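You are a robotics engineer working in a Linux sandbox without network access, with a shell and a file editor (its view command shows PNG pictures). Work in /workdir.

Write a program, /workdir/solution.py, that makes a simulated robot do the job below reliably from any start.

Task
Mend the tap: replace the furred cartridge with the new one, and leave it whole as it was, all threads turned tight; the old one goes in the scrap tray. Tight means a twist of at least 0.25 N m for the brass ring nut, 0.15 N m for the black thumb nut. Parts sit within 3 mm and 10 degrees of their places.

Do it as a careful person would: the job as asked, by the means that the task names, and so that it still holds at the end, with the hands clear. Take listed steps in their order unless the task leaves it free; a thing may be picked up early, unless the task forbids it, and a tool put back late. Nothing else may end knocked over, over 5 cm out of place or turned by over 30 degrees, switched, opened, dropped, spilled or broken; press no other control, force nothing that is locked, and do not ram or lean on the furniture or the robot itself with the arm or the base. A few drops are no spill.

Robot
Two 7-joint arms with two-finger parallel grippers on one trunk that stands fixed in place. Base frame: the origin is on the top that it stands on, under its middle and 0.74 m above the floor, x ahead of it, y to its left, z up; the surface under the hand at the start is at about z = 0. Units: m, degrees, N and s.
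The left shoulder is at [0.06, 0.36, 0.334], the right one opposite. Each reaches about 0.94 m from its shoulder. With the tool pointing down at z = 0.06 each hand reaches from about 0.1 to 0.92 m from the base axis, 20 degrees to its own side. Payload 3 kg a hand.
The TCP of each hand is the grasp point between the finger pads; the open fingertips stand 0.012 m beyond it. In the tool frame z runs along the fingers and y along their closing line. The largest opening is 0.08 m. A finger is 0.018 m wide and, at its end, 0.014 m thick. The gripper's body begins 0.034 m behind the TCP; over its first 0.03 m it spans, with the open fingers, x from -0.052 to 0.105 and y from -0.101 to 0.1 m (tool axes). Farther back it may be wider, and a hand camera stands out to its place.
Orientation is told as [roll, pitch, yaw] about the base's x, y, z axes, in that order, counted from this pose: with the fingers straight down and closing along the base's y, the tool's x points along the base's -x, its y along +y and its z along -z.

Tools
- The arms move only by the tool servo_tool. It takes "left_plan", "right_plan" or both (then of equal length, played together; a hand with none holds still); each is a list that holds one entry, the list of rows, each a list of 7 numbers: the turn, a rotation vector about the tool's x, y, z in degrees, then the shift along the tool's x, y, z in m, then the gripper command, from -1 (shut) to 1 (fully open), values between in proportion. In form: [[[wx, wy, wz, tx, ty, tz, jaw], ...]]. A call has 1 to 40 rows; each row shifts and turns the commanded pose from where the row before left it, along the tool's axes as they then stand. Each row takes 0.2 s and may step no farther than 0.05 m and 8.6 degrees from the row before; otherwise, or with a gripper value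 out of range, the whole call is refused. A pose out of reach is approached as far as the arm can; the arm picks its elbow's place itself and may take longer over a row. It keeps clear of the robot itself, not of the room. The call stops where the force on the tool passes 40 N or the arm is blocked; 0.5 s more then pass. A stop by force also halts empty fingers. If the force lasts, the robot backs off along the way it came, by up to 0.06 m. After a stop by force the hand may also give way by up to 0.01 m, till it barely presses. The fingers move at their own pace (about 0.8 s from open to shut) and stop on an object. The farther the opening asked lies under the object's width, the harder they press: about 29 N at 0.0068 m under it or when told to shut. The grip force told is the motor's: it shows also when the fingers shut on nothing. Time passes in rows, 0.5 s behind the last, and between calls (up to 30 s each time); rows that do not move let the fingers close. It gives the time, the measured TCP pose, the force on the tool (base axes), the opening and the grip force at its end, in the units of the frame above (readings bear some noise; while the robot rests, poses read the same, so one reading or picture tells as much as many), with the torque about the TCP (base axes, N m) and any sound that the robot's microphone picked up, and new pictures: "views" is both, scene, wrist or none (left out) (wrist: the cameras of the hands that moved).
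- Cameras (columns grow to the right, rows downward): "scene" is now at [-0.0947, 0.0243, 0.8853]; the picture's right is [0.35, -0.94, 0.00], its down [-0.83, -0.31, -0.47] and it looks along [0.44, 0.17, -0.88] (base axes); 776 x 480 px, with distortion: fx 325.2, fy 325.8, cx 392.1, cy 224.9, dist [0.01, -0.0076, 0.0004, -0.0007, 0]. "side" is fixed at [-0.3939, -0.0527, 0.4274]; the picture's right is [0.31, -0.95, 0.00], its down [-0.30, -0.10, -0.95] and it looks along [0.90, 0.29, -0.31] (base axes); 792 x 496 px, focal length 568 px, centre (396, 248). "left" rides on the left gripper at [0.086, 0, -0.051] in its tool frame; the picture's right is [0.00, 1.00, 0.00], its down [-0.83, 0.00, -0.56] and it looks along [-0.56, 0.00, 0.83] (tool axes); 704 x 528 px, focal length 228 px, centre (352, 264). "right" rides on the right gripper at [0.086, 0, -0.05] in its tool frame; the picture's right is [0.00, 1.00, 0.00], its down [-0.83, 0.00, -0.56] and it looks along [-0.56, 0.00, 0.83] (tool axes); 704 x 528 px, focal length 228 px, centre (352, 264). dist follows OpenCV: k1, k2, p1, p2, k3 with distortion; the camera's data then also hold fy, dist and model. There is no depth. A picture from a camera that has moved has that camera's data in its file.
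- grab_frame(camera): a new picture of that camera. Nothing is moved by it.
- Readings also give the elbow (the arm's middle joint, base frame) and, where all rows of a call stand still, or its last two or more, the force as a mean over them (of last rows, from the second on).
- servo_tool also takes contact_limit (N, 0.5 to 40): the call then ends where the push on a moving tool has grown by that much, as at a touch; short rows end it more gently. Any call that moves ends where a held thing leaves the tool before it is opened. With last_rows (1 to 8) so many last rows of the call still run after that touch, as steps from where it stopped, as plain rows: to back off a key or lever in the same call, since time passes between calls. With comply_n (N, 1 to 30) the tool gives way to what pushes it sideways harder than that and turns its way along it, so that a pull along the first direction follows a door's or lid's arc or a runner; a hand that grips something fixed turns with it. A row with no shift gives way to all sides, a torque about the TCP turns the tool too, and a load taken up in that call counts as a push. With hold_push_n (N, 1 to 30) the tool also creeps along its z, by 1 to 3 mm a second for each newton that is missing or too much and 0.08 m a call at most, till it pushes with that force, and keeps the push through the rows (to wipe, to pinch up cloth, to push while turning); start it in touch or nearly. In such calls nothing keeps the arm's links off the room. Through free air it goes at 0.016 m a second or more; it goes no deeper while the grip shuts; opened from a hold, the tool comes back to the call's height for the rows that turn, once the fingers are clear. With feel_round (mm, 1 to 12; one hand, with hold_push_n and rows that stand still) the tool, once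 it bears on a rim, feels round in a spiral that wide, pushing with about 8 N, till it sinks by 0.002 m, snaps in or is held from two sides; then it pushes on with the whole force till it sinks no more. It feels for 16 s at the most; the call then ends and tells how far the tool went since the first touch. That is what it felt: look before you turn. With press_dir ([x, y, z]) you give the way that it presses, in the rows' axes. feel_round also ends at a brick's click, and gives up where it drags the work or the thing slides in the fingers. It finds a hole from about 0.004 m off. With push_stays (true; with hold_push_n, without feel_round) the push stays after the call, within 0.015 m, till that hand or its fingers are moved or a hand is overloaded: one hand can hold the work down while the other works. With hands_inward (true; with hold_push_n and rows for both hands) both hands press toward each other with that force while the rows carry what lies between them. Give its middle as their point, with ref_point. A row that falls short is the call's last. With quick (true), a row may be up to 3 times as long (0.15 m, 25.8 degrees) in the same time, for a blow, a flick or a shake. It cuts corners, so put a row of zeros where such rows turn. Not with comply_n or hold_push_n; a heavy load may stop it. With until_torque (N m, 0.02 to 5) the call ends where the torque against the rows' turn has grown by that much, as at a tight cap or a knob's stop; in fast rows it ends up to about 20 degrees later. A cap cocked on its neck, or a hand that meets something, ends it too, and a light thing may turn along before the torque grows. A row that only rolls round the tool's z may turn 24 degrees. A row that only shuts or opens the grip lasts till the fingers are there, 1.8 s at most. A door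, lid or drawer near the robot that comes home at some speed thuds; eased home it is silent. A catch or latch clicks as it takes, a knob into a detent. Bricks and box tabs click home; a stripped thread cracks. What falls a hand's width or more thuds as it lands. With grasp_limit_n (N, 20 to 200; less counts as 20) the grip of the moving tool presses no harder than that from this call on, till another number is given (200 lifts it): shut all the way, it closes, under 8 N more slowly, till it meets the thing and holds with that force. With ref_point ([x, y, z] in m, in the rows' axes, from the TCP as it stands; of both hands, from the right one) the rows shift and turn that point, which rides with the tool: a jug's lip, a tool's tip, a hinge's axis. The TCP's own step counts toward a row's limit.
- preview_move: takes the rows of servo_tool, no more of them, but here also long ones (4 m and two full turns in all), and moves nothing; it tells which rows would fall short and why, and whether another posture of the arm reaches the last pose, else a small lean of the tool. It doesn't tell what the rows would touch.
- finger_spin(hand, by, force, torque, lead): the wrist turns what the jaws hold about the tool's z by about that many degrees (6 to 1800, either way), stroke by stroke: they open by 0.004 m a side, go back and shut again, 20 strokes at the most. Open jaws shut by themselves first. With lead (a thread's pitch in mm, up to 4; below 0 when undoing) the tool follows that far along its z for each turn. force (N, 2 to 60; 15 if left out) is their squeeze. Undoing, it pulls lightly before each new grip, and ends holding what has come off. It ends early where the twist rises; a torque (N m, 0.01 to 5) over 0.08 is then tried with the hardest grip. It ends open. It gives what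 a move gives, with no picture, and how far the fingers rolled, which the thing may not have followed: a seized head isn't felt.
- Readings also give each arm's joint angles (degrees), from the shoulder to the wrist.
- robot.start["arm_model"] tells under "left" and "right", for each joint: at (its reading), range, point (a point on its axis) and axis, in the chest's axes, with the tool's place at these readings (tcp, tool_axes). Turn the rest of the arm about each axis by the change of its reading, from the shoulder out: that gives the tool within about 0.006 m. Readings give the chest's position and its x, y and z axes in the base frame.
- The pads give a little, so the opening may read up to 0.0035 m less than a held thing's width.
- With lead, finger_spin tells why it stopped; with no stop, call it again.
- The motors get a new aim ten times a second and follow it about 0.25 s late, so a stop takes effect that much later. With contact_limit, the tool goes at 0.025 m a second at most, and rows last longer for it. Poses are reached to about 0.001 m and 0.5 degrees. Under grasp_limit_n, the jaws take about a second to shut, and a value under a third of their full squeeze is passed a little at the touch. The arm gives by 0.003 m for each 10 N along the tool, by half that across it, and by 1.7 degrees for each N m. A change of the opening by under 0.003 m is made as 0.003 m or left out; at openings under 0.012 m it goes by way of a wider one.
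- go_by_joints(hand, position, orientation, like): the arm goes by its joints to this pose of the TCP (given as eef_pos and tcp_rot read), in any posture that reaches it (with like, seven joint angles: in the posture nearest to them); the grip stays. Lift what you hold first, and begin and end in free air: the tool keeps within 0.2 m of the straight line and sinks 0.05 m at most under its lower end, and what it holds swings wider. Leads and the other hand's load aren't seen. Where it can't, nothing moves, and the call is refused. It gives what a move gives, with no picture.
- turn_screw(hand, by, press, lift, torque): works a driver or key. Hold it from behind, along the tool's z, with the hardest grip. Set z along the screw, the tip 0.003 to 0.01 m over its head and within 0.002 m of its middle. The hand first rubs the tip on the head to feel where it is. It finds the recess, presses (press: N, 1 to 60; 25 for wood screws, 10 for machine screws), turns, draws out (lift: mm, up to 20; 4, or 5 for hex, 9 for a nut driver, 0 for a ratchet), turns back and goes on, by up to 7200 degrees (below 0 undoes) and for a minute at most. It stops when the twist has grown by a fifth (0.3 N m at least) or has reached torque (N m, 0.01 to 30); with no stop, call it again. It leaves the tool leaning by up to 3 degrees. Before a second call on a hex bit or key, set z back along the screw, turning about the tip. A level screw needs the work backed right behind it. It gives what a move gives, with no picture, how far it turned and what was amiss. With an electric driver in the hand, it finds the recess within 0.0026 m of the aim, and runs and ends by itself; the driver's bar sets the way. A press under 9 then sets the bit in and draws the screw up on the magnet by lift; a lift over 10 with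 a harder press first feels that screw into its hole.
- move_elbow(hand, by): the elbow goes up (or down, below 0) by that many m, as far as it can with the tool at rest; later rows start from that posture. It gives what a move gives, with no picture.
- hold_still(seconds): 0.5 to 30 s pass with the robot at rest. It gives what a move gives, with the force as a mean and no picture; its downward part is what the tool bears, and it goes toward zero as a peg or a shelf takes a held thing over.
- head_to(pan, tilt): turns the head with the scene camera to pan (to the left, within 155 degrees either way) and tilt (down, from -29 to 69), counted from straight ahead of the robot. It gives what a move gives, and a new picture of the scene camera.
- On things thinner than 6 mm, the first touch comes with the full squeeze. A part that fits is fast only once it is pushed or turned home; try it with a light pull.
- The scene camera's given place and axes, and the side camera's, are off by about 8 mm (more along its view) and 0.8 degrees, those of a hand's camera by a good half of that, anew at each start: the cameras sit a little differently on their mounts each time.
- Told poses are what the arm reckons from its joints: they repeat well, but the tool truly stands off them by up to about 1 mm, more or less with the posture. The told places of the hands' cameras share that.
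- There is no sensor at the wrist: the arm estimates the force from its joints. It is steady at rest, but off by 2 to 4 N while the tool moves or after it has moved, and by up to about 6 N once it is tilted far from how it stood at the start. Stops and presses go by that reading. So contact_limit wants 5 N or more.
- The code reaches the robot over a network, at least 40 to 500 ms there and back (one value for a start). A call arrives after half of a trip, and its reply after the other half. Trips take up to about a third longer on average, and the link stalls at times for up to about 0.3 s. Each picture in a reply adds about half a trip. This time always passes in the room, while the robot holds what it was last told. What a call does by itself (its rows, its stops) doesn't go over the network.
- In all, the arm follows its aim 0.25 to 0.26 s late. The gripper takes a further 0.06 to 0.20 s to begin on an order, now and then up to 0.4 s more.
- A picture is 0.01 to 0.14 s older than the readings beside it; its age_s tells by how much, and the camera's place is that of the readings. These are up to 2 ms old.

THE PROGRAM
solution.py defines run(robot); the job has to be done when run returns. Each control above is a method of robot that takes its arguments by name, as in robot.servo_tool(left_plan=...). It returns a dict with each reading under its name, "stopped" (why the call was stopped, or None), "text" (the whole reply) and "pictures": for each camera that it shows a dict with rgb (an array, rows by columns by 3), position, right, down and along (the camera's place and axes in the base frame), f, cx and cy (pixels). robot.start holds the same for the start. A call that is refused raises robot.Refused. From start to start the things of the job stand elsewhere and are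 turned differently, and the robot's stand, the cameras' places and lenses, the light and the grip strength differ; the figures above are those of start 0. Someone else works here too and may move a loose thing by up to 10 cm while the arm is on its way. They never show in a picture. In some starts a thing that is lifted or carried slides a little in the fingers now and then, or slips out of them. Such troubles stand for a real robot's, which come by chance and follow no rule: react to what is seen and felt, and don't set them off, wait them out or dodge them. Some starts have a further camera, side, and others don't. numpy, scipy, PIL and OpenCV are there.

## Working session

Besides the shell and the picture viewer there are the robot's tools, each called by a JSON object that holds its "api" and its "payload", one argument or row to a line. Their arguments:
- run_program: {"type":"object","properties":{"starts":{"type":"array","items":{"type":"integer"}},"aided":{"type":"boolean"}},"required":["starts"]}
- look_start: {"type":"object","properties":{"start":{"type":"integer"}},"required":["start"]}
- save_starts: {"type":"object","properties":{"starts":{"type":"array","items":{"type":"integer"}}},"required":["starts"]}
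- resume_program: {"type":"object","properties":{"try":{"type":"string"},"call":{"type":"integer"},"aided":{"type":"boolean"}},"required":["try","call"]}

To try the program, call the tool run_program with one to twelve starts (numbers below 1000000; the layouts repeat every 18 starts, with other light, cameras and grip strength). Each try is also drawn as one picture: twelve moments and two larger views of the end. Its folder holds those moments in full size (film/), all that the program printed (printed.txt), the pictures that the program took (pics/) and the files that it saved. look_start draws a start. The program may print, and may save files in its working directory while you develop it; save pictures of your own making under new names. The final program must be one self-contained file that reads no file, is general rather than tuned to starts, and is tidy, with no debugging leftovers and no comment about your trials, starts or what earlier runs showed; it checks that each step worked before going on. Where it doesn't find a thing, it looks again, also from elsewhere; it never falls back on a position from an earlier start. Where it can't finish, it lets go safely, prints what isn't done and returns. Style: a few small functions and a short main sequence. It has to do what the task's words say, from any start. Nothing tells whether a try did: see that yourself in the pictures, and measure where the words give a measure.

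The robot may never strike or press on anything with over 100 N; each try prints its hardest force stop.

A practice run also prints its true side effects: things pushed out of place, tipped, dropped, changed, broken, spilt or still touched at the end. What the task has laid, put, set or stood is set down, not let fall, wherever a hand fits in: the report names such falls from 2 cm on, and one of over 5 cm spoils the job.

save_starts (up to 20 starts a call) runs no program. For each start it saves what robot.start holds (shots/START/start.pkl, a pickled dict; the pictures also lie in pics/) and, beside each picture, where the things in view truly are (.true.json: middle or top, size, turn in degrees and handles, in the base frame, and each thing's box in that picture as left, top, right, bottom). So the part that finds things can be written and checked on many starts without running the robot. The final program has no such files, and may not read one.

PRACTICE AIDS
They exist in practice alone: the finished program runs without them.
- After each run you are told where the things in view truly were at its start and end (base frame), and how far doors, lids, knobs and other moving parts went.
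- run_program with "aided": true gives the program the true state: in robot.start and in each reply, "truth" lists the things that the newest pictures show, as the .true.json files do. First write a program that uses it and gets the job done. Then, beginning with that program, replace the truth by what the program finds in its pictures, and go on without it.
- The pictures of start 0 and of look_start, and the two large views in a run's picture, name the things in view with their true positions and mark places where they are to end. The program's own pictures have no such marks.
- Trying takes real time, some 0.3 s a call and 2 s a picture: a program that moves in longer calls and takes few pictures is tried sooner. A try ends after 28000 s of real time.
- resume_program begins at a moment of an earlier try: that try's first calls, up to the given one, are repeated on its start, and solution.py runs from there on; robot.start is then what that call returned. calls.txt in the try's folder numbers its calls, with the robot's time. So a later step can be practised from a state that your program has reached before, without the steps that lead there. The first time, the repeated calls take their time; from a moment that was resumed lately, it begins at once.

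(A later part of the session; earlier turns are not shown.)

```bash
cd /workdir && cat src/c_sight.py src/d_arm.py
```

```text
# ------------------------------------------------------------------- sight

# Middle and spread of log(red / green), log(blue / green) and log(green), counted from the table's.
COLOURS = {"table": ((-0.03, 0.01, 0.0), (0.16, 0.1, 0.7)), "wood": ((-0.27, -0.14, 0.35), (0.13, 0.11, 0.6)),
           "yellow": ((-0.32, -0.7, 0.6), (0.2, 0.35, 0.7)), "blue": ((-0.8, 0.48, -0.1), (0.4, 0.28, 1.2)),
           "white": ((-0.47, 0.07, 0.95), (0.17, 0.14, 0.6)), "black": ((-0.47, 0.09, -0.5), (0.22, 0.17, 0.8)),
           "chrome": ((-0.47, 0.07, 0.6), (0.2, 0.17, 1.0)), "brass": ((-0.15, -0.6, 0.2), (0.35, 0.28, 1.3)),
           "beige": ((-0.38, -0.06, 0.6), (0.17, 0.14, 0.9))}
# Leeways: how far a fit may shift (m) and turn (rad) a pose.
FLAT = (0.008, 0.008, 0, 0, 0, 0.2)
FREE = (0.006, 0.006, 0.004, 0.1, 0.1, 0.2)
ON_STEM = (0.0005, 0.0005, 0.005, 0.03, 0.03, 0.1)
IN_HAND = (0.004, 0.0002, 0.004, 0.01, 0.04, 0.05)
FIXED = (0,) * 6


def sample(image, pixels):
    """The image's values at pixels given as rows by columns by 2."""
    return cv2.remap(image, pixels.astype(np.float32), None, cv2.INTER_LINEAR)


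class View:
    """A picture and its camera. The things may hide one another, and so may the screens: (owner, solids, pose)."""

    def __init__(self, picture, things, mount=np.eye(4), screens=()):
        self.told = np.eye(4)
        self.told[:3] = np.transpose([picture[key] for key in ("right", "down", "along", "position")])
        self.pose, self.things, self.screens, self.maps = self.told @ mount, things, list(screens), {}
        self.focal = np.array([picture["f"], picture.get("fy", picture["f"])])
        self.centre = np.array([picture["cx"], picture["cy"]]) - 0.5
        self.shades = cv2.GaussianBlur(np.log(picture["rgb"].astype(np.float32) + 12), (0, 0), 0.7)
        tones = self.shades @ np.float32([[1, 0, 0], [-1, -1, 1], [0, 1, 0]])
        red = tones[::4, ::4][tones[::4, ::4, :2].sum(2) > 0.22]
        self.tones = tones - np.median(np.r_[red, [(0.55, -0.19, 4.3)] * 200], axis=0).astype(np.float32)

    def project(self, points):
        local = apply(inv(self.pose), points)
        return local[..., :2] / np.maximum(local[..., 2:], 0.001) * self.focal + self.centre

    def sees(self, points, pieces=()):
        pixels = self.project(points)
        seen = ((pixels > 5) & (pixels < np.array(self.shades.shape[1::-1]) - 6)).all(1)
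        for owner, solids, where in self.screens + [(thing, thing.solids, thing.pose) for thing in self.things]:
            if owner not in pieces and where is not None:
                eye, local = apply(inv(where), self.pose[:3, 3]), apply(inv(where), points)
                for solid in solids:
                    seen[seen] = ~solid.hides(eye, local[seen])
        return seen

    def shows(self, colour, points, blur):
        """How much the picture has that colour at each point."""
        like = self.likeness(colour, blur)[..., 0]
        pixels = self.project(points).round().astype(int).clip(0, np.array(like.shape[::-1]) - 1)
        return like[pixels[:, 1], pixels[:, 0]]

    def likeness(self, colour, blur):
        """How much each pixel has that colour, and the slopes of that along columns and rows."""
        blur = 2 ** (round(2 * np.log2(max(blur, 1))) / 2)
        if (colour, blur) not in self.maps:
            middle, spread = np.float32(COLOURS[colour])
            like = cv2.GaussianBlur(np.exp(-(((self.tones - middle) / spread) ** 2).sum(2)), (0, 0), blur)
            self.maps[colour, blur] = np.dstack([like] + [slope * 2.5 * blur for slope in np.gradient(like)[::-1]])
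        return self.maps[colour, blur]

    def pixels_per_metre(self, point):
        return self.focal[0] / norm(point - self.pose[:3, 3])

    def outline(self, thing, where):
        """The edges that show: their places, their runs, their colours and the side that the colour is on."""
        eye = apply(inv(where), self.pose[:3, 3])
        places, runs, normals = thing.edges[:, 0], thing.edges[:, 1], thing.edges[:, 2:]
        facing = np.einsum("efk,ek->ef", normals, eye - places) > 0
        crease = np.einsum("ek,ek->e", normals[:, 0], normals[:, 1]) < 0.85
        shown = (facing[:, 0] != facing[:, 1]) | (facing[:, 0] & crease)
        for solid in thing.solids:
            shown[shown] = ~solid.hides(eye, places[shown])
        shown[shown] = self.sees(apply(where, places[shown]), thing.pieces)
        # Chrome shows its own colour only on faces that mirror the ceiling.
        coloured = facing & ((thing.colours != "chrome")[:, None] | (normals @ where[2, :3] > 0.5))
        side = (coloured[:, 0] * 1.0 - coloured[:, 1]) * (thing.colours != "")
        return apply(where, places[shown]), runs[shown] @ where[:3, :3].T, thing.colours[shown], side[shown]

    def crossing(self, outline):
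        """An outline's pixels, the way across it at each, and the length that each stands for."""
        pixels = self.project(outline[0])
        along = self.project(outline[0] + outline[1]) - pixels
        length = norm(along, axis=1) + 1e-9
        return pixels, along[:, ::-1] * [1, -1] / length[:, None], length

    def colour_steps(self, outline, pixels, across, blur):
        """How far each outline point's colour drops across it, at a row of pixels for each point."""
        steps, colours, side = np.zeros(pixels.shape[:2]), outline[2], outline[3]
        for colour in np.unique(colours[side != 0]):
            some = colours == colour
            slopes = sample(self.likeness(colour, blur), pixels[some])[..., 1:]
            steps[some] = np.einsum("esk,ek->es", slopes, across[some] * side[some, None])
        return steps

    def match(self, outline, pixels, across, reach):
        """The offset from each point to an edge across it, and its weight. Far edges are told by colour."""
        offsets = np.arange(-reach - 1, reach + 1.1, 0.5)
        lines = pixels[:, None] + offsets[:, None] * across[:, None]
        if reach > 3:
            slope = 0.4 * self.colour_steps(outline, lines[:, 1:-1], across, reach / 6).clip(0)
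        else:
            shades = sum(sample(self.shades, lines + k * across[:, None, ::-1] * [1, -1]) for k in (-1, 0, 1)) / 3
            slope = norm(shades[:, 2:] - shades[:, :-2], axis=2)
        before, here, after, offsets = slope[:, :-2], slope[:, 1:-1], slope[:, 2:], offsets[2:-2]
        merit = ((here >= before) & (here > after)) * np.minimum(here, 0.25) * np.exp(-(offsets / reach) ** 2)
        best = np.arange(len(pixels)), merit.argmax(1)
        nudge = (before - after)[best] / np.minimum((before - 2 * here + after)[best], -1e-6)
        return offsets[best[1]] + 0.25 * nudge.clip(-1, 1), (merit[best] > 0) * (here[best] / 0.12 - 0.2).clip(0, 1)


def fit(thing, start, views, leeway, mount_leeway=FIXED, axes=np.eye(4), reaches=(12, 8, 5, 3, 2, 2)):
    """Shift and turn a pose, within the leeway along the axes, till the outline lies on the pictures' edges.

    With mount_leeway the views' cameras are corrected too.
    """
    spread, change = np.r_[leeway, mount_leeway] + 1e-9, np.zeros(12)
    cameras, frame = [view.pose for view in views], twist(start[:3, 3] - axes[:3, 3]) @ axes
    where = start
    for reach in reaches:
        rows = [np.zeros((0, 14))]
        for view in views:
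            outline = view.outline(thing, where)
            if len(outline[0]):
                pixels, across, length = view.crossing(outline)
                offset, weight = view.match(outline, pixels, across, reach)
                local = apply(inv(view.pose), outline[0])
                pull = np.c_[across, -(across * local[:, :2]).sum(1) / local[:, 2]] * view.focal[0] / local[:, 2:]
                framed = pull @ view.pose[:3, :3].T @ frame[:3, :3]
                arms = apply(inv(frame), outline[0]) - change[:3]
                rows.append(np.c_[framed, np.cross(arms, framed), -pull, -np.cross(local, pull),
                                  offset, weight * length.clip(max=3) / 3])
        rows = np.concatenate(rows)
        rates, offset, weight, step = rows[:, :12] * spread, rows[:, 12], rows[:, 13], np.zeros(12)
        for _ in range(5):
            trust = weight / (1 + ((offset - rates @ step) * 4 / reach) ** 2) * 0.4
            step = np.linalg.solve((rates.T * trust) @ rates + np.eye(12), (rates.T * trust) @ offset - change / spread)
        change += step * spread
        where = frame @ twist(change[:3], change[3:6]) @ inv(frame) @ start
        for view, camera in zip(views, cameras):
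            view.pose = camera @ twist(change[6:9], change[9:])
    return where


def evidence(thing, where, views):
    """How much speaks for a pose, in pixels of outline, and which share of the outline is found."""
    found = total = 0.0
    for view in views:
        outline = view.outline(thing, where)
        if len(outline[0]):
            pixels, across, length = view.crossing(outline)
            offset, weight = view.match(outline, pixels, across, 2)
            steps = view.colour_steps(outline, pixels[:, None], across, 1.4)[:, 0]
            found += (weight * np.exp(-offset ** 2) + 1.3 * steps) @ length
            total += (1 + abs(outline[3])) @ length
    return found - 0.3 * total, found / (total + 10)


def best_shift(thing, where, views, shifts, step):
    """The pose, shifted so that the thing's colours agree best with the pictures, after its score."""
    score = np.zeros(len(shifts))
    for view in views:
        outline, scale = view.outline(thing, where), view.pixels_per_metre(where[:3, 3])
        outline = [column[outline[3] != 0][::2] for column in outline]
        _, across, length = view.crossing(outline)
        pixels = view.project(outline[0][:, None] + shifts)
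        score += length @ (view.colour_steps(outline, pixels, across, 0.7 * step * scale) - 0.15) / scale
    return score.max(), twist(shifts[score.argmax()]) @ where


def guesses(thing, views, places, step, rests):
    """Poses at which the thing's colours show, if it rests on one of the places; the best come first."""
    middles, hints = places + (0, 0, min(thing.high[2] / 2, thing.size / 4)), np.zeros(len(places))
    for view in views:
        hint = view.shows(thing.solids[0].colour, middles, 1.5 * step * view.pixels_per_metre(places.mean(0)))
        hints[hint > 0.05] += hint[hint > 0.05] * view.sees(middles[hint > 0.05], thing.pieces)
    found = []
    for _ in range(5):
        if hints.max() > 0:
            lead = places[hints.argmax()]
            near = norm(places - lead, axis=1) < 0.55 * thing.size
            found += [best_shift(thing, twist(lead) @ rest, views, places[near] - lead, step) for rest in rests]
            hints[near] = 0
    return [where for _, where in sorted(found, key=lambda guess: -guess[0])]


def likeliest(thing, starts, views, leeway, **options):
    """The best of the poses fitted from these starts, and the share of its outline that is found."""
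    fits = [fit(thing, start, views, leeway, reaches=reaches, **options)
            for start in starts for reaches in ((3, 2, 2), (8, 5, 3, 2, 2))]
    scores = [evidence(thing, where, views) for where in fits]
    return max(((score, where, share) for where, (score, share) in zip(fits, scores)),
               key=lambda result: result[0], default=(0, None, 0))[1:]


def measure(thing, expected, views, leeway, axes=np.eye(4)):
    """Like likeliest, for a thing within about twice the leeway of where it is expected."""
    ticks = [np.arange(-round(2000 * room), round(2000 * room) + 1) * 0.001 for room in leeway[:3]]
    shifts = np.stack(np.meshgrid(*ticks), -1).reshape(-1, 3) @ axes[:3, :3].T
    return likeliest(thing, [expected, best_shift(thing, expected, views, shifts, 0.001)[1]], views, leeway, axes=axes)


def distinct(poses, distance):
    """The poses that are not near an earlier one."""
    return [where for k, where in enumerate(poses) if all(apart(where, other) > distance for other in poses[:k])]


def bare_table(views, middle):
    """Places with nothing but table around them, the nearest to a point first."""
    points = grid(middle, 0.7, 0.015)
    bare = np.max([view.shows("table", points, 2) * view.sees(points) for view in views], axis=0) > 0.3
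    places = grid(middle, 0.6, 0.03)
    places = places[cdist(places, points[~bare]).min(1) > 0.06]
    return places[norm(places - middle, axis=1).argsort()]


# --------------------------------------------------------------------- arm

# Boxes in the tool's frame: the gripper's body, the camera's bar, and a finger counted from its pad.
BODY = np.array([[(-0.03, -0.103, -0.11), (0.03, 0.103, -0.034)], [(-0.053, -0.03, -0.1), (0.106, 0.03, -0.042)]])
FINGER = np.array([[(-0.01, 0, -0.005), (0.01, 0.015, 0.012)], [(-0.011, 0, -0.034), (0.011, 0.027, -0.005)]])
BODY_CORNERS = np.array([(x, y, z) for box in BODY for x in box[:, 0] for y in box[:, 1] for z in box[:, 2]])


def lean(tool):
    return tilt(tool @ DOWN)


def hover(tool):
    """Where the straight, slow approach to a pose begins."""
    return tool @ twist((0, 0, -np.clip(0.2 - tool[2, 3], 0.035, 0.09) - lean(tool) / 1500))


def opening(width):
    return min(width + 0.022, 0.08)


class Arm:
    """One arm: its readings, its kinematics and its moves.

    grasp is the load's pose in the tool's frame; mount corrects the told pose of the hand's camera.
    """

    def __init__(self, robot, hand):
        self.robot, self.hand, self.reply = robot, hand, robot.start
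        self.model = {key: np.array(value) for key, value in robot.start["arm_model"][hand].items()}
        self.chest, self.home = np.eye(4), np.eye(4)
        self.chest[:3] = np.c_[np.transpose(robot.start["chest axes"]), robot.start["chest position"]]
        self.home[:3] = np.c_[self.model["tool_axes"].T, self.model["tcp"]]
        self.shoulder, self.side = apply(self.chest, self.model["point"][0]), self.model["axis"][0, 2]
        bearing = heading(self.pose[:3, 3] - self.shoulder)
        self.parking = pose((*self.shoulder[:2], 0), bearing) @ pose((0.42, 0, 0.62)) @ DOWN
        self.jaw, self.mount, self.calibrated = 1.0, np.eye(4), False
        self.load = self.grasp = self.held_gap = None
        self.points_at_rest = self.points(self.solve(self.parking))

    def read(self, name):
        return np.array(self.reply[f"{self.hand}_{name}"])

    @property
    def pose(self):
        return pose(self.read("eef_pos"), *self.read("tcp_rot")[::-1]) @ DOWN

    @property
    def gap(self):
        return float(self.read("finger_gap"))

    @property
    def parked(self):
        return apart(self.pose, self.parking) < 0.02

    @property
    def slipped(self):
        return self.load and ("left the tool" in (self.reply["stopped"] or "") or abs(self.gap - self.held_gap) > 0.004)

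    def forward(self, joints):
        """The tool's pose, and each joint's place and axis."""
        link, places, axes = self.chest, [], []
        for point, axis, angle in zip(self.model["point"], self.model["axis"], np.radians(joints - self.model["at"])):
            places.append(apply(link, point))
            axes.append(link[:3, :3] @ axis)
            step = twist(point, axis * angle)
            step[:3, 3] -= step[:3, :3] @ point
            link = link @ step
        return link @ self.home, np.array(places), np.array(axes)

    def refine(self, joints, goal):
        """Joint angles for a pose, found from a guess with the third joint left as it is, or None."""
        for _ in range(20):
            tool, places, axes = self.forward(joints)
            error = np.r_[goal[:3, 3] - tool[:3, 3], turn_of(goal @ inv(tool))]
            if norm(error) < 2e-4:
                return joints
            jacobian = np.c_[np.cross(axes, tool[:3, 3] - places), axes].T * [1, 1, 0, 1, 1, 1, 1]
            step = jacobian.T @ np.linalg.solve(jacobian @ jacobian.T + 1e-4 * np.eye(6), error)
            joints = joints + np.degrees(step) / max(1, abs(step).max() / 0.4)
        return None

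    def room(self, joints):
        return np.minimum(joints - self.model["range"][:, 0], self.model["range"][:, 1] - joints)

    def solve(self, goal):
        """Joint angles for a pose, with the elbow straight up and clear of the limits, or None."""
        bearing = heading(goal[:3, 3] - 0.2 * goal[:3, 2] - self.shoulder)
        roll = bearing - heading(goal[:3, 1]) + 90
        joints = self.refine(np.array([self.side * bearing, 0, 0, 140, 0, 40, self.side * roll]), goal)
        if joints is None:
            return None
        middle = self.model["range"].mean(1)
        joints = (joints - middle + 180) % 360 + middle - 180
        return joints if (self.room(joints) > [20, 10, 0, 0.5, 15, 12, 10]).all() and joints[3] > 35 else None

    def wrist(self, joints):
        """The tool's pose, and the middles of balls of 0.07 m that cover the wrist and the forearm."""
        tool, places, _ = self.forward(joints)
        return tool, np.array([tool[:3, 3] - 0.155 * tool[:3, 2], tool[:3, 3] - 0.23 * tool[:3, 2],
                               places[5], 0.7 * places[5] + 0.3 * places[3]])

    def points(self, joints):
        """Points that stand for this hand, wrist and shoulder, for the other arm to keep clear of."""
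        tool, balls = self.wrist(joints)
        boxes = [*BODY] + [(box + Y * self.gap / 2) * (1, side, 1) for box in FINGER for side in (1, -1)]
        hand = np.concatenate([np.stack(np.meshgrid(*np.linspace(*box, 6).T), -1).reshape(-1, 3) for box in boxes])
        spokes = Rotation.create_group("I").apply(X)
        return np.r_[apply(tool, hand), (balls[:, None] + 0.07 * spokes).reshape(-1, 3), self.shoulder + 0.135 * spokes]

    def clearance(self, joints, points, gap):
        """How near the hand, the wrist and the load come to the points, and all but fingers and load to the table."""
        tool, balls = self.wrist(joints)
        distances = cdist(np.r_[balls, [tool[:3, 3]]], points)
        local = apply(inv(tool), points[distances[-1] < 0.19])
        folded = np.c_[local[:, 0], abs(local[:, 1]) - gap / 2, local[:, 2]]
        gaps = [box_distance(folded, *box) for box in FINGER] + [box_distance(local, *box) for box in BODY]
        if self.load:
            gaps.append(box_distance(apply(inv(self.grasp), local), self.load.low, self.load.high))
        return min(*gaps, distances[:-1].min() - 0.07, bottom(tool, BODY_CORNERS), balls[:, 2].min() - 0.07)

    def cost(self, goal, points, gap, margin):
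        """How awkward it is to come down to a pose; infinite if it is out of reach or too near the points."""
        low = self.solve(goal)
        if low is None or self.clearance(low, points, gap) < margin or (high := self.solve(hover(goal))) is None:
            return np.inf
        if min(self.clearance(joints, points, gap) for joints in np.linspace(low, high, 4)[1:]) < margin:
            return np.inf
        strain = 1 - np.minimum(self.room(low), self.room(high)) / [30, 20, 1, 8, 30, 20, 60]
        return strain.clip(0).sum() + abs(high[6] - self.read("joint angles")[6]) / 400

    def call(self, tool, **options):
        """Use a tool of the robot; tell why it stopped, if it did."""
        try:
            self.reply = getattr(self.robot, tool)(**options)
        except self.robot.Refused as refusal:
            raise Retry(f"a move was refused ({refusal})")
        if self.slipped:
            raise Retry(f"the {self.load.name} slipped")
        return self.reply["stopped"] or ""

    def follow(self, path, **options):
        """Run through the poses, one a row."""
        steps = [inv(a) @ b for a, b in zip([self.pose] + path, path)]
        rows = [[*np.degrees(turn_of(step)).tolist(), *step[:3, 3].tolist(), self.jaw] for step in steps]
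        for first in range(0, len(rows), 40):
            plan = {f"{self.hand}_plan": [rows[first:first + 40]]}
            if stopped := self.call("servo_tool", views="none", **plan, **options):
                return stopped
        return ""

    def move(self, goal, step=0.012, **options):
        start = self.pose
        rows = int(max(apart(start, goal) / step, turned(start, goal) / 6)) + 1
        return self.follow([between(start, goal, (k + 1) / rows) for k in range(rows)], **options)

    def settle(self, goal, within=0.0005):
        """Go straight to a pose, in a few goes if need be."""
        for _ in range(4):
            if apart(self.pose, goal) < within and turned(self.pose, goal) < 1200 * within:
                return
            if stopped := self.move(goal):
                raise Retry(f"the {self.hand} hand was stopped ({stopped})")
        if apart(self.pose, goal) > 0.004:
            raise Retry(f"the {self.hand} hand fell short")

    def creep(self, goal, force=7):
        """Go slowly toward a pose till something is touched; tell how far short it ended."""
        for _ in range(2):
            self.move(goal, step=0.005, contact_limit=force)
            if apart(self.pose, goal) < 0.005:
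                break
        return apart(self.pose, goal)

    def jaws(self, gap):
        self.jaw = float(np.clip(gap / 0.04 - 1, -1, 1))
        self.follow([self.pose])

    def close_on(self, goal, width):
        """From over a pose, come down to it and shut the jaws on something of that width."""
        if self.creep(goal) > 0.004:
            raise Retry("the fingers met something on the way down")
        self.settle(goal)
        self.jaws(0)
        if abs(self.gap - width) > 0.004:
            raise Retry("the jaws did not get what they were to take")

    def hold(self, part, grasp):
        self.load, self.grasp, self.held_gap, self.jaw, part.pose = part, grasp, self.gap, -1.0, None

    def withdraw(self):
        self.jaws(opening(self.gap))
        self.move(hover(self.pose))

    def let_go(self):
        self.load.pose, self.load = self.pose @ self.grasp, None
        self.withdraw()

    def in_free_air(self, joints, points):
        tool = self.forward(joints)[0]
        lowest = bottom(tool @ self.grasp, self.load.corners) if self.load else tool[2, 3]
        return lowest > 0.05 and self.clearance(joints, points, self.gap) > 0.02

    def route(self, goal, points):
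        """The lowest clear way toward a pose: where to rise to, and the joint angles over the goal."""
        for height in np.arange(0.1, 0.6, 0.025):
            first, last = [raised(end, max(0, height - end[2, 3])) for end in (self.pose, goal)]
            begin, end = self.refine(self.read("joint angles"), first), self.solve(last)
            if begin is not None and end is not None:
                way = np.linspace(begin, end, int(abs(end - begin).max() / 5) + 5)
                if all(self.in_free_air(joints, points) for joints in way):
                    return first, end
        raise Retry("there is no free way for the hand")

    def travel(self, goal, points):
        """Rise, go across by the joints in short stages, and come down to a pose."""
        if apart(self.pose, goal) < 0.015 and turned(self.pose, goal) < 16:
            return self.settle(goal, 0.0015)
        first, joints = self.route(goal, points)
        if apart(first, self.pose) > 0.002:
            self.move(first)
        now = self.read("joint angles")
        for angles in np.linspace(now, joints, int(abs(joints - now)[:4].max() / 60) + 2)[1:]:
            tool = self.forward(angles)[0]
            orientation = Rotation.from_matrix((tool @ DOWN)[:3, :3]).as_euler("xyz", degrees=True)
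            if stopped := self.call("go_by_joints", hand=self.hand, position=tool[:3, 3].tolist(),
                                    orientation=orientation.tolist(), like=angles.tolist()):
                raise Retry(f"the {self.hand} hand was stopped ({stopped})")
        self.settle(goal, 0.0015)
```

```bash
cd /workdir && cat src/e_find.py src/f_job.py
```

```text
# ----------------------------------------------------------------- finding

HIGH = 0.34   # a hand at this height is over everything on the table
SURE = 0.42   # the share of an outline that has to be found


class Lookout:
    """Moves the hands about the table, one at a time, and finds things with their cameras."""

    def __init__(self, robot):
        self.robot, self.arms = robot, [Arm(robot, hand) for hand in ("left", "right")]
        self.scene = Scene([arm.shoulder for arm in self.arms])
        self.arm = self.worker = self.table = None

    def other(self, arm):
        return self.arms[arm is self.arms[0]]

    def obstacles(self, arm, *without):
        """What an arm has to keep clear of while the other is parked."""
        return np.r_[self.scene.obstacles(*without), self.other(arm).points_at_rest]

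    def go(self, goal):
        other = self.other(self.arm)
        self.arm.travel(goal, np.r_[self.scene.obstacles(), other.points(other.read("joint angles"))])

    def use(self, arm):
        """Park the other arm, and work with this one from now on."""
        self.arm = self.other(arm)
        if not self.arm.parked:
            self.go(self.arm.parking)
        self.arm = arm
        if not arm.calibrated:
            self.calibrate()

    def look(self):
        arm = self.arm
        screens = [(arm, gripper(arm.gap), arm.pose)]
        if arm.load:
            screens.append((arm.load, arm.load.solids, arm.pose @ arm.grasp))
        picture = self.robot.grab_frame(camera=arm.hand)["pictures"][arm.hand]
        return View(picture, self.scene.things, arm.mount, screens)

    def look_around(self, at, height):
        """Views of a point from three sides, from as near over it and as near that height as the arm can."""
        arm, views, points = self.arm, [], self.obstacles(self.arm)
        reach = np.clip(norm((at - arm.shoulder)[:2]), 0.31, 0.72)
        for roll in (-80, 45, 170)[::1 if arm.read("joint angles")[6] > -45 else -1]:
            for z in np.arange(height, 0.42, 0.04):
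                goal = pose((*arm.shoulder[:2], z), heading(at - arm.shoulder)) @ pose((reach, 0, 0), arm.side * roll) @ DOWN
                if (joints := arm.solve(goal)) is not None and arm.in_free_air(joints, points):
                    self.go(goal)
                    views.append(self.look())
                    break
        return views

    def recognise(self, thing, views, middle, radius):
        """The likeliest pose of a thing near a point, if it is sure enough, or None."""
        step = thing.size / 20
        found = guesses(thing, views, self.scene.places(thing, middle, radius, step), step, thing.rests)
        starts = [where for way in (0, 1, 2) for where in [where for where in found if round(tilt(where) / 90) == way][:6]]
        if thing in self.scene.parts:
            starts += [thing.settled(fit(thing, start, views, FREE)) for start in starts]
        where, share = likeliest(thing, starts, views, FLAT)
        return self.scene.tidied(thing, where) if share > SURE else None

    def head_views(self):
        yield [View(self.robot.start["pictures"]["scene"], self.scene.things)]
        yield [View(self.robot.start["pictures"][arm.hand], self.scene.things) for arm in self.arms]
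        for pan in (35, 0, -35):
            yield [View(self.robot.head_to(pan=pan, tilt=60)["pictures"]["scene"], self.scene.things)]

    def survey(self):
        """Find the tap, choose the arm that works on it, and find all else on the table."""
        scene = self.scene
        whole = scene.whole_tap(scene.parts[:3])
        found = (self.recognise(whole, views, np.array([0.4, 0]), 0.65) for views in self.head_views())
        where = next((where for where in found if where is not None), None)
        if where is None:
            raise GiveUp("the tap is not to be seen")
        scene.place_tap(where, scene.parts[:5])
        self.worker = min(self.arms, key=lambda arm: norm(where[:3, 3] - arm.shoulder))
        self.use(self.worker)
        self.find_missing(where[:3, 3])

    def find_missing(self, near):
        for thing in [self.scene.leaflet, self.scene.tray] + self.scene.parts:
            if thing.pose is None:
                self.search(thing, near)

    def calibrate(self):
        """Correct the camera's told place by the tap, seen from all sides. The worker also maps the table."""
        arm, scene = self.arm, self.scene
        stack, at = scene.stack(), scene.tap.pose[:3, 3]
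        whole, views = scene.whole_tap(stack), []
        for height in (HIGH, 0.21):
            views += self.look_around(at, height)
            if scene.leaflet.pose is None:
                scene.leaflet.pose = self.recognise(scene.leaflet, views, at, 0.6)
        step = whole.size / 40
        starts = guesses(whole, views, grid(at, 0.05, step), step, [pose(yaw=heading(scene.tap.pose[:3, 0]))])
        where = fit(whole, (starts + [scene.tap.pose])[0], views, FLAT, (0.003, 0.003, 0.005) + (0.005,) * 3,
                    reaches=(20, 16, 12, 8, 6, 4, 3, 2, 2))
        if evidence(whole, where, views)[1] < SURE:
            raise Retry("the tap is not seen well enough")
        arm.mount, arm.calibrated = inv(views[0].told) @ views[0].pose, True
        if arm is self.worker:
            scene.place_tap(where, stack)
            self.table = bare_table(views, at)

    def confirm(self, thing):
        """Take one picture; if the thing is about where it should be, set its pose right."""
        leeway = ON_STEM if self.scene.on_tap(thing.pose) else FLAT
        where, share = measure(thing, thing.pose, [self.look()], leeway)
        thing.pose = self.scene.tidied(thing, where) if share > SURE else None
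        return thing.pose is not None

    def inspect(self, thing, at):
        """Look closely at a place; tell whether the thing lies there, in whatever way."""
        thing.pose = None
        views = self.look_around(at, at[2] + max(0.13, thing.high[2] + 0.07))
        thing.pose = self.recognise(thing, views, at, 0.03 + thing.size / 2)
        return thing.pose is not None

    def search(self, thing, near):
        """Look for a thing from high up, first around a point and then from other places."""
        step, thing.pose = thing.size / 12, None
        others = [spot for spot in grid(near, 0.6, 0.2) if cdist([spot], self.table).min() < 0.05]
        for station in [near] + sorted(others, key=lambda spot: norm(spot - near))[1:]:
            if not self.arm.load:
                self.use(self.worker if norm(station - self.worker.shoulder) < 0.85 else self.other(self.worker))
            views = self.look_around(station, HIGH)
            starts = guesses(thing, views, self.scene.places(thing, station, 0.4, step), step, thing.rests)
            for lead in distinct(starts, thing.size / 2)[:2]:
                if self.inspect(thing, lead[:3, 3]):
                    return
        raise GiveUp(f"the {thing.name} is not to be found")

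    def check_on(self, thing):
        """Make sure where a thing is that should be under the hand; tell whether it was there."""
        expected = thing.pose
        if not (self.confirm(thing) or self.inspect(thing, expected[:3, 3])):
            self.search(thing, expected[:3, 3])
        return apart(thing.pose, expected) < 0.01 and turned(thing.pose, expected) < 15

    def check_grasp(self):
        """Look whether the load still sits in the fingers as it was taken. One picture tells little along its view."""
        arm, view = self.arm, self.look()
        expected = arm.pose @ arm.grasp
        where, share = measure(arm.load, expected, [view], IN_HAND, axes=arm.pose)
        ray = expected[:3, 3] - view.pose[:3, 3]
        if norm(np.cross(where[:3, 3] - expected[:3, 3], ray / norm(ray))) > 0.0018 or tilt(inv(expected) @ where) > 4:
            arm.grasp = inv(arm.pose) @ where
            raise Retry(f"the {arm.load.name} slid in the fingers")


# ---------------------------------------------------------------- handling

PALM = 0.1245   # the lowest the TCP can be on the tap's axis with the palm clear of the stem


def unrest(where):
    """How badly a part is set down in a pose: best upright, else square on its side or its head."""
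    return tilt(where) if tilt(where) < 33 else 90 + abs((tilt(where) + 45) % 90 - 45)


def landings(part, grasp):
    """The tool poses that set a part down on the base frame's origin, the most upright first."""
    tools = []
    for pitch in TILTS:
        tool = pose(pitch=pitch) @ DOWN
        low = min(bottom(tool @ grasp, part.corners), bottom(tool, FINGERTIPS) - 0.001)
        tools.append(twist((*-(tool @ grasp)[:2, 3], -low)) @ tool)
    return sorted((tool for tool in tools if bottom(tool, BODY_CORNERS) > 0.01), key=lambda tool: unrest(tool @ grasp))


class Handler(Lookout):
    """Takes parts up however they lie, and sets them down upright."""

    def square_grip(self, part, where):
        """The worker's best pose to take a part for mounting, if it stood there, or None."""
        scene, arm, gap = self.scene, self.worker, opening(part.width)
        around_tap = self.obstacles(arm, part, scene.tap, *scene.stack())
        points = around_tap if scene.on_tap(where) else self.obstacles(arm, part)
        grips = part.square_grips() if tilt(where) < 1 else []
        costs = [arm.cost(where @ grip, points, gap, 0.004) for grip in grips]
        if part.sides:
            costs = [cost + arm.cost(scene.seat(part) @ grip, around_tap, gap, 0.004) + 0.3 * bool(k)
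                     for k, (cost, grip) in enumerate(zip(costs, grips))]
        return where @ grips[np.argmin(costs)] if min(costs, default=np.inf) < np.inf else None

    def spots(self, part, upright):
        """Free places in the worker's easy reach."""
        reach = norm(self.table[:, :2] - self.worker.shoulder[:2], axis=1)
        places = self.table[(reach > 0.38) & (reach < 0.62)]
        room = cdist(places[:, :2], self.scene.obstacles(part)[:, :2]).min(1)
        return places[room > (0.045 + part.high[0] if upright else 0.11)][:60]

    def placing(self, arm, part, grasp, places=None):
        """The tool pose that sets a part down best, on one of the places or else on a free spot, or None."""
        points, free = self.obstacles(arm, part), places is None
        for tool in landings(part, grasp):
            upright = tilt(tool @ grasp) < 1
            for place in self.spots(part, upright) if free else places:
                goals = [pose(place, yaw) @ tool for yaw in YAWS]
                # What is left lying is taken up best with its top toward the robot.
                outward = (place - self.worker.shoulder) * (1, 1, 0)
                costs = [arm.cost(goal, points, opening(part.width), 0.01) + 2 * outward @ (goal @ grasp)[:3, 2]
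                         for goal in goals]
                for k in np.argsort(costs)[:4]:
                    if costs[k] < 2 and not (free and upright and self.square_grip(part, goals[k] @ grasp) is None):
                        return goals[k]
        return None

    def any_grip(self, part, places):
        """The arm, tool pose and width that take a part so that it can be set down best."""
        points, options = {arm: self.obstacles(arm, part) for arm in self.arms}, []
        for goal, width in part.grips():
            grasp = inv(goal) @ part.pose
            # A part on its head is passed from hand to hand, so its main handle should stay free.
            wrong_handle = (width == part.width) == (tilt(part.pose) > 150)
            drawback = unrest(landings(part, grasp)[0] @ grasp) / 10 + lean(goal) / 30 + 2 * wrong_handle
            options += [(drawback + 2 * (arm is not self.worker) + arm.cost(goal, points[arm], opening(width), 0.003),
                         arm, goal, width) for arm in self.arms]
        for cost, arm, goal, width in sorted(options, key=lambda option: option[0])[:10]:
            if cost < np.inf and self.placing(arm, part, inv(goal) @ part.pose, places) is not None:
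                return arm, goal, width
        raise GiveUp(f"no hand can get at the {part.name}")

    def take(self, part, places=None):
        """Pick a part up: squarely and with the worker if that can be done."""
        goal, before = self.square_grip(part, part.pose), part.pose
        arm, goal, width = self.any_grip(part, places) if goal is None else (self.worker, goal, part.width)
        self.use(arm)
        arm.jaws(opening(width))
        self.go(hover(goal))
        if not self.check_on(part):
            raise Retry(f"the {part.name} is not where it was")
        grasp = inv(goal) @ before
        goal, on_tap = part.pose @ inv(grasp), self.scene.on_tap(part.pose)
        goal = raised(goal, max(0, PALM - goal[2, 3]) * on_tap)
        self.use(arm)
        self.go(hover(goal))
        arm.close_on(goal, width)
        if on_tap and part.pitch and part.pose[2, 3] < part.seat + part.bears + 0.004:
            self.spin(part, -1)
        arm.hold(part, grasp)
        if arm.move(hover(arm.pose), step=0.008):
            raise Retry(f"the {part.name} does not come up")

    def spin(self, part, way):
        """Turn a nut till it is tight (way 1) or off (way -1). After each turn the hand is set back on the axis."""
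        arm, foot = self.arm, part.pose[2, 3]
        for _ in range(8):
            stopped = arm.call("finger_spin", hand=arm.hand, by=360 * way, lead=1000 * part.pitch * way,
                               force=20, torque=part.torque if way > 0 else 1.0)
            arm.jaw = min(arm.gap / 0.04 - 1, 1.0)
            if ("torque asked" if way > 0 else "come off") in stopped:
                return
            if "hold nothing" in stopped:
                break
            foot = np.clip(foot - way * part.pitch, part.seat, part.seat + part.bears)
            height = max(foot + part.hold, PALM + part.pitch * (way > 0))
            arm.settle(pose((*self.scene.tap.pose[:2, 3], height), heading(arm.pose[:3, 1]) - 90) @ DOWN)
        raise Retry(f"the {part.name} does not turn as it should")

    def bring(self, places=None):
        """Carry the load to over where it is to be set down; tell that tool pose."""
        goal = self.placing(self.arm, self.arm.load, self.arm.grasp, places)
        if goal is None:
            raise GiveUp(f"there is no place for the {self.arm.load.name}")
        self.go(hover(goal))
        return goal

    def put(self, places=None):
        part = self.arm.load
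        self.arm.creep(self.bring(places) @ twist(0.003 * Z))
        self.arm.let_go()
        self.check_on(part)

    def meeting(self):
        """Where to hold the load out, and how the other hand then takes it from its top; or None."""
        giver, taker, points = self.arm, self.other(self.arm), self.scene.obstacles()
        part, gap = giver.load, opening(giver.load.width)
        grips = [grip for grip in part.square_grips() if part.sides or abs((giver.grasp @ grip)[1, 1]) < 0.1]
        for z, x, y, spin in product(np.arange(0.15, 0.45, 0.05), (0.4, 0.3, 0.5), (0, 0.15, -0.15), range(0, 360, 45)):
            where = pose((x, y, z), roll=90 * np.sign(giver.shoulder[1])) @ pose(yaw=spin)
            offer = where @ inv(giver.grasp)
            if giver.cost(offer, points, giver.gap, 0.04) < 1.5:
                hand = giver.points(giver.solve(offer))
                for goal in (where @ grip for grip in grips):
                    if max(taker.cost(goal, points, gap, 0.04), taker.cost(goal, hand, gap, 0.003)) < 1.5:
                        return offer, inv(goal) @ where
        return None

    def hand_over(self, offer, grasp):
        giver, taker, part = self.arm, self.other(self.arm), self.arm.load
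        self.go(offer)
        self.arm, goal = taker, giver.pose @ giver.grasp @ inv(grasp)
        taker.jaws(opening(part.width))
        self.go(hover(goal))
        taker.close_on(goal, part.width)
        taker.hold(part, grasp)
        giver.load = None
        giver.withdraw()
        self.use(taker)

    def topple(self, part):
        """With shut fingers, push a flat part that lies on its side over on to its foot; tell if there was room."""
        arm, points = self.worker, self.obstacles(self.worker, part)
        face, yaw = apply(part.pose, part.high[2] * Z), heading(part.pose[:3, 2])
        for side in (0, 180):
            start, end = [pose((*face[:2], face[2] + 0.019), yaw) @ pose((x, 0, 0), side) @ DOWN for x in (0.022, -0.013)]
            if max(arm.cost(goal, points, 0, 0.006) for goal in (start, end)) < np.inf:
                self.use(arm)
                arm.jaws(0)
                self.go(hover(start))
                if arm.creep(start) < 0.004:
                    arm.creep(end)
                    arm.move(start)
                arm.move(hover(start))
                arm.jaws(0.08)
                self.check_on(part)
                return True
        return False

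    def relay(self, part):
        """Bring a part a step nearer to standing upright on a free spot."""
        if part is self.scene.lever and 60 < tilt(part.pose) < 120 and self.topple(part):
            return
        on_head = tilt(part.pose) > 150
        if on_head and not self.other(self.worker).calibrated:
            self.use(self.other(self.worker))
        self.take(part)
        if on_head and (meeting := self.meeting()):
            self.hand_over(*meeting)
        self.put()

    def after_slip(self, arm):
        """Keep hold of a slipped part only if it is still in the fingers and would fall far."""
        part, arm.load = arm.load, None
        arm.follow([arm.pose] * 4)
        where = arm.pose @ arm.grasp
        if arm.gap > 0.004 and bottom(where, part.corners) > (0.16 if self.scene.on_tap(where) else 0.03):
            arm.hold(part, arm.grasp)

    def recover(self):
        """After a mishap: free the hands, set down what is still held, and find what is lost."""
        if self.table is None:
            return
        near = (max(self.arms, key=lambda arm: (bool(arm.load), arm is self.arm))).pose[:3, 3]
        for arm in self.arms:
            if arm.slipped:
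                self.after_slip(arm)
            if not arm.load and not arm.parked:
                arm.withdraw()
        for arm in self.arms:
            if part := arm.load:
                arm.move(hover(arm.pose), step=0.008)
                self.use(arm)
                self.put()
                self.inspect(part, part.pose[:3, 3])
        self.find_missing(near)


# --------------------------------------------------------------------- job

class Fitter(Handler):
    """The steps of the job. Each goes by how things stand, so it can be begun again after a mishap."""

    def make_ready(self, part, may_stay_on_tap):
        """See that a part stands where the worker can take it squarely."""
        for _ in range(6):
            if self.square_grip(part, part.pose) is not None and (may_stay_on_tap or not self.scene.on_tap(part.pose)):
                return
            self.relay(part)
        raise GiveUp(f"the {part.name} can't be stood upright")

    def take_off(self, part):
        self.make_ready(part, may_stay_on_tap=False)

    def scrap(self, part):
        tray = self.scene.tray
        self.take(part, [apply(tray.pose, 0.004 * Z)])
        self.bring([apply(tray.pose, 0.004 * Z)])
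        self.check_on(tray)
        self.put([apply(tray.pose, 0.004 * Z)])
        if not self.scene.in_tray(part):
            raise Retry(f"the {part.name} is not in the tray")

    def insert(self, goal):
        """Lower the load on to the tap; where it is held up, feel for the way in."""
        arm, bearing, at = self.arm, goal[2, 3] + self.arm.load.bears, goal
        for _ in range(4):
            arm.creep(twist((*(at - goal)[:2, 3], bearing - 0.003 - goal[2, 3])) @ goal)
            if arm.pose[2, 3] < bearing + 0.002:
                return
            arm.follow([arm.pose] * 4, hold_push_n=8, feel_round=3)
            at = arm.pose
        if arm.pose[2, 3] > bearing + 0.005:
            raise Retry(f"the {arm.load.name} does not go on")

    def fit_on(self, part):
        scene, arm, seat = self.scene, self.worker, self.scene.seat(part)
        self.make_ready(part, may_stay_on_tap=True)
        self.take(part)
        points = self.obstacles(arm, scene.tap, *scene.stack())
        goals = [seat @ pose(yaw=yaw) @ inv(arm.grasp) for yaw in ([0] if part.sides else YAWS)]
        goal = min(goals, key=lambda goal: arm.cost(goal, points, arm.gap, 0.004))
        self.go(hover(goal))
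        self.check_grasp()
        self.insert(goal)
        if part.pitch:
            part.pose, arm.load = raised(seat, part.bears), None
            self.spin(part, 1)
        else:
            arm.creep(raised(arm.pose, -0.006), part.push)
        part.pose, arm.load = seat, None
        arm.withdraw()
        self.check_on(part)
        if apart(part.pose, seat) > 0.004 or part.pose[2, 3] > part.seat + 0.002 or turned(part.pose, seat) > 8:
            raise Retry(f"the {part.name} is not on its seat")

    def attempt(self, step, *arguments):
        for attempt in range(12):
            try:
                if attempt:
                    self.recover()
                return step(*arguments)
            except Retry as trouble:
                print(f"Trying again: {trouble}.")
        raise GiveUp("too much went wrong")

    def stand_clear(self):
        """Lower what is still held till it touches, let go, and lift the hands away."""
        for arm in self.arms:
            with suppress(Retry):
                if arm.load:
                    arm.creep(raised(arm.pose, -bottom(arm.pose @ arm.grasp, arm.load.corners)))
            with suppress(Retry):
                arm.load = None
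                if not arm.parked:
                    arm.withdraw()
                    arm.move(raised(arm.pose, max(0, HIGH - arm.pose[2, 3])))


def run(robot):
    fitter = Fitter(robot)
    scene = fitter.scene
    outer = [scene.knob, scene.lever, scene.cover, scene.ring]
    steps = ([(fitter.take_off, part) for part in outer] + [(fitter.scrap, scene.old)]
             + [(fitter.fit_on, part) for part in [scene.new] + outer[::-1]])
    try:
        fitter.attempt(fitter.survey)
        while steps:
            fitter.attempt(*steps[0])
            steps.pop(0)
        print("The tap is mended.")
    except GiveUp as reason:
        left = ", ".join(f"{step.__name__.replace('_', ' ')} the {part.name}" for step, part in steps)
        print(f"Stopped: {reason}. Not done: {left}.")
    fitter.stand_clear()
```

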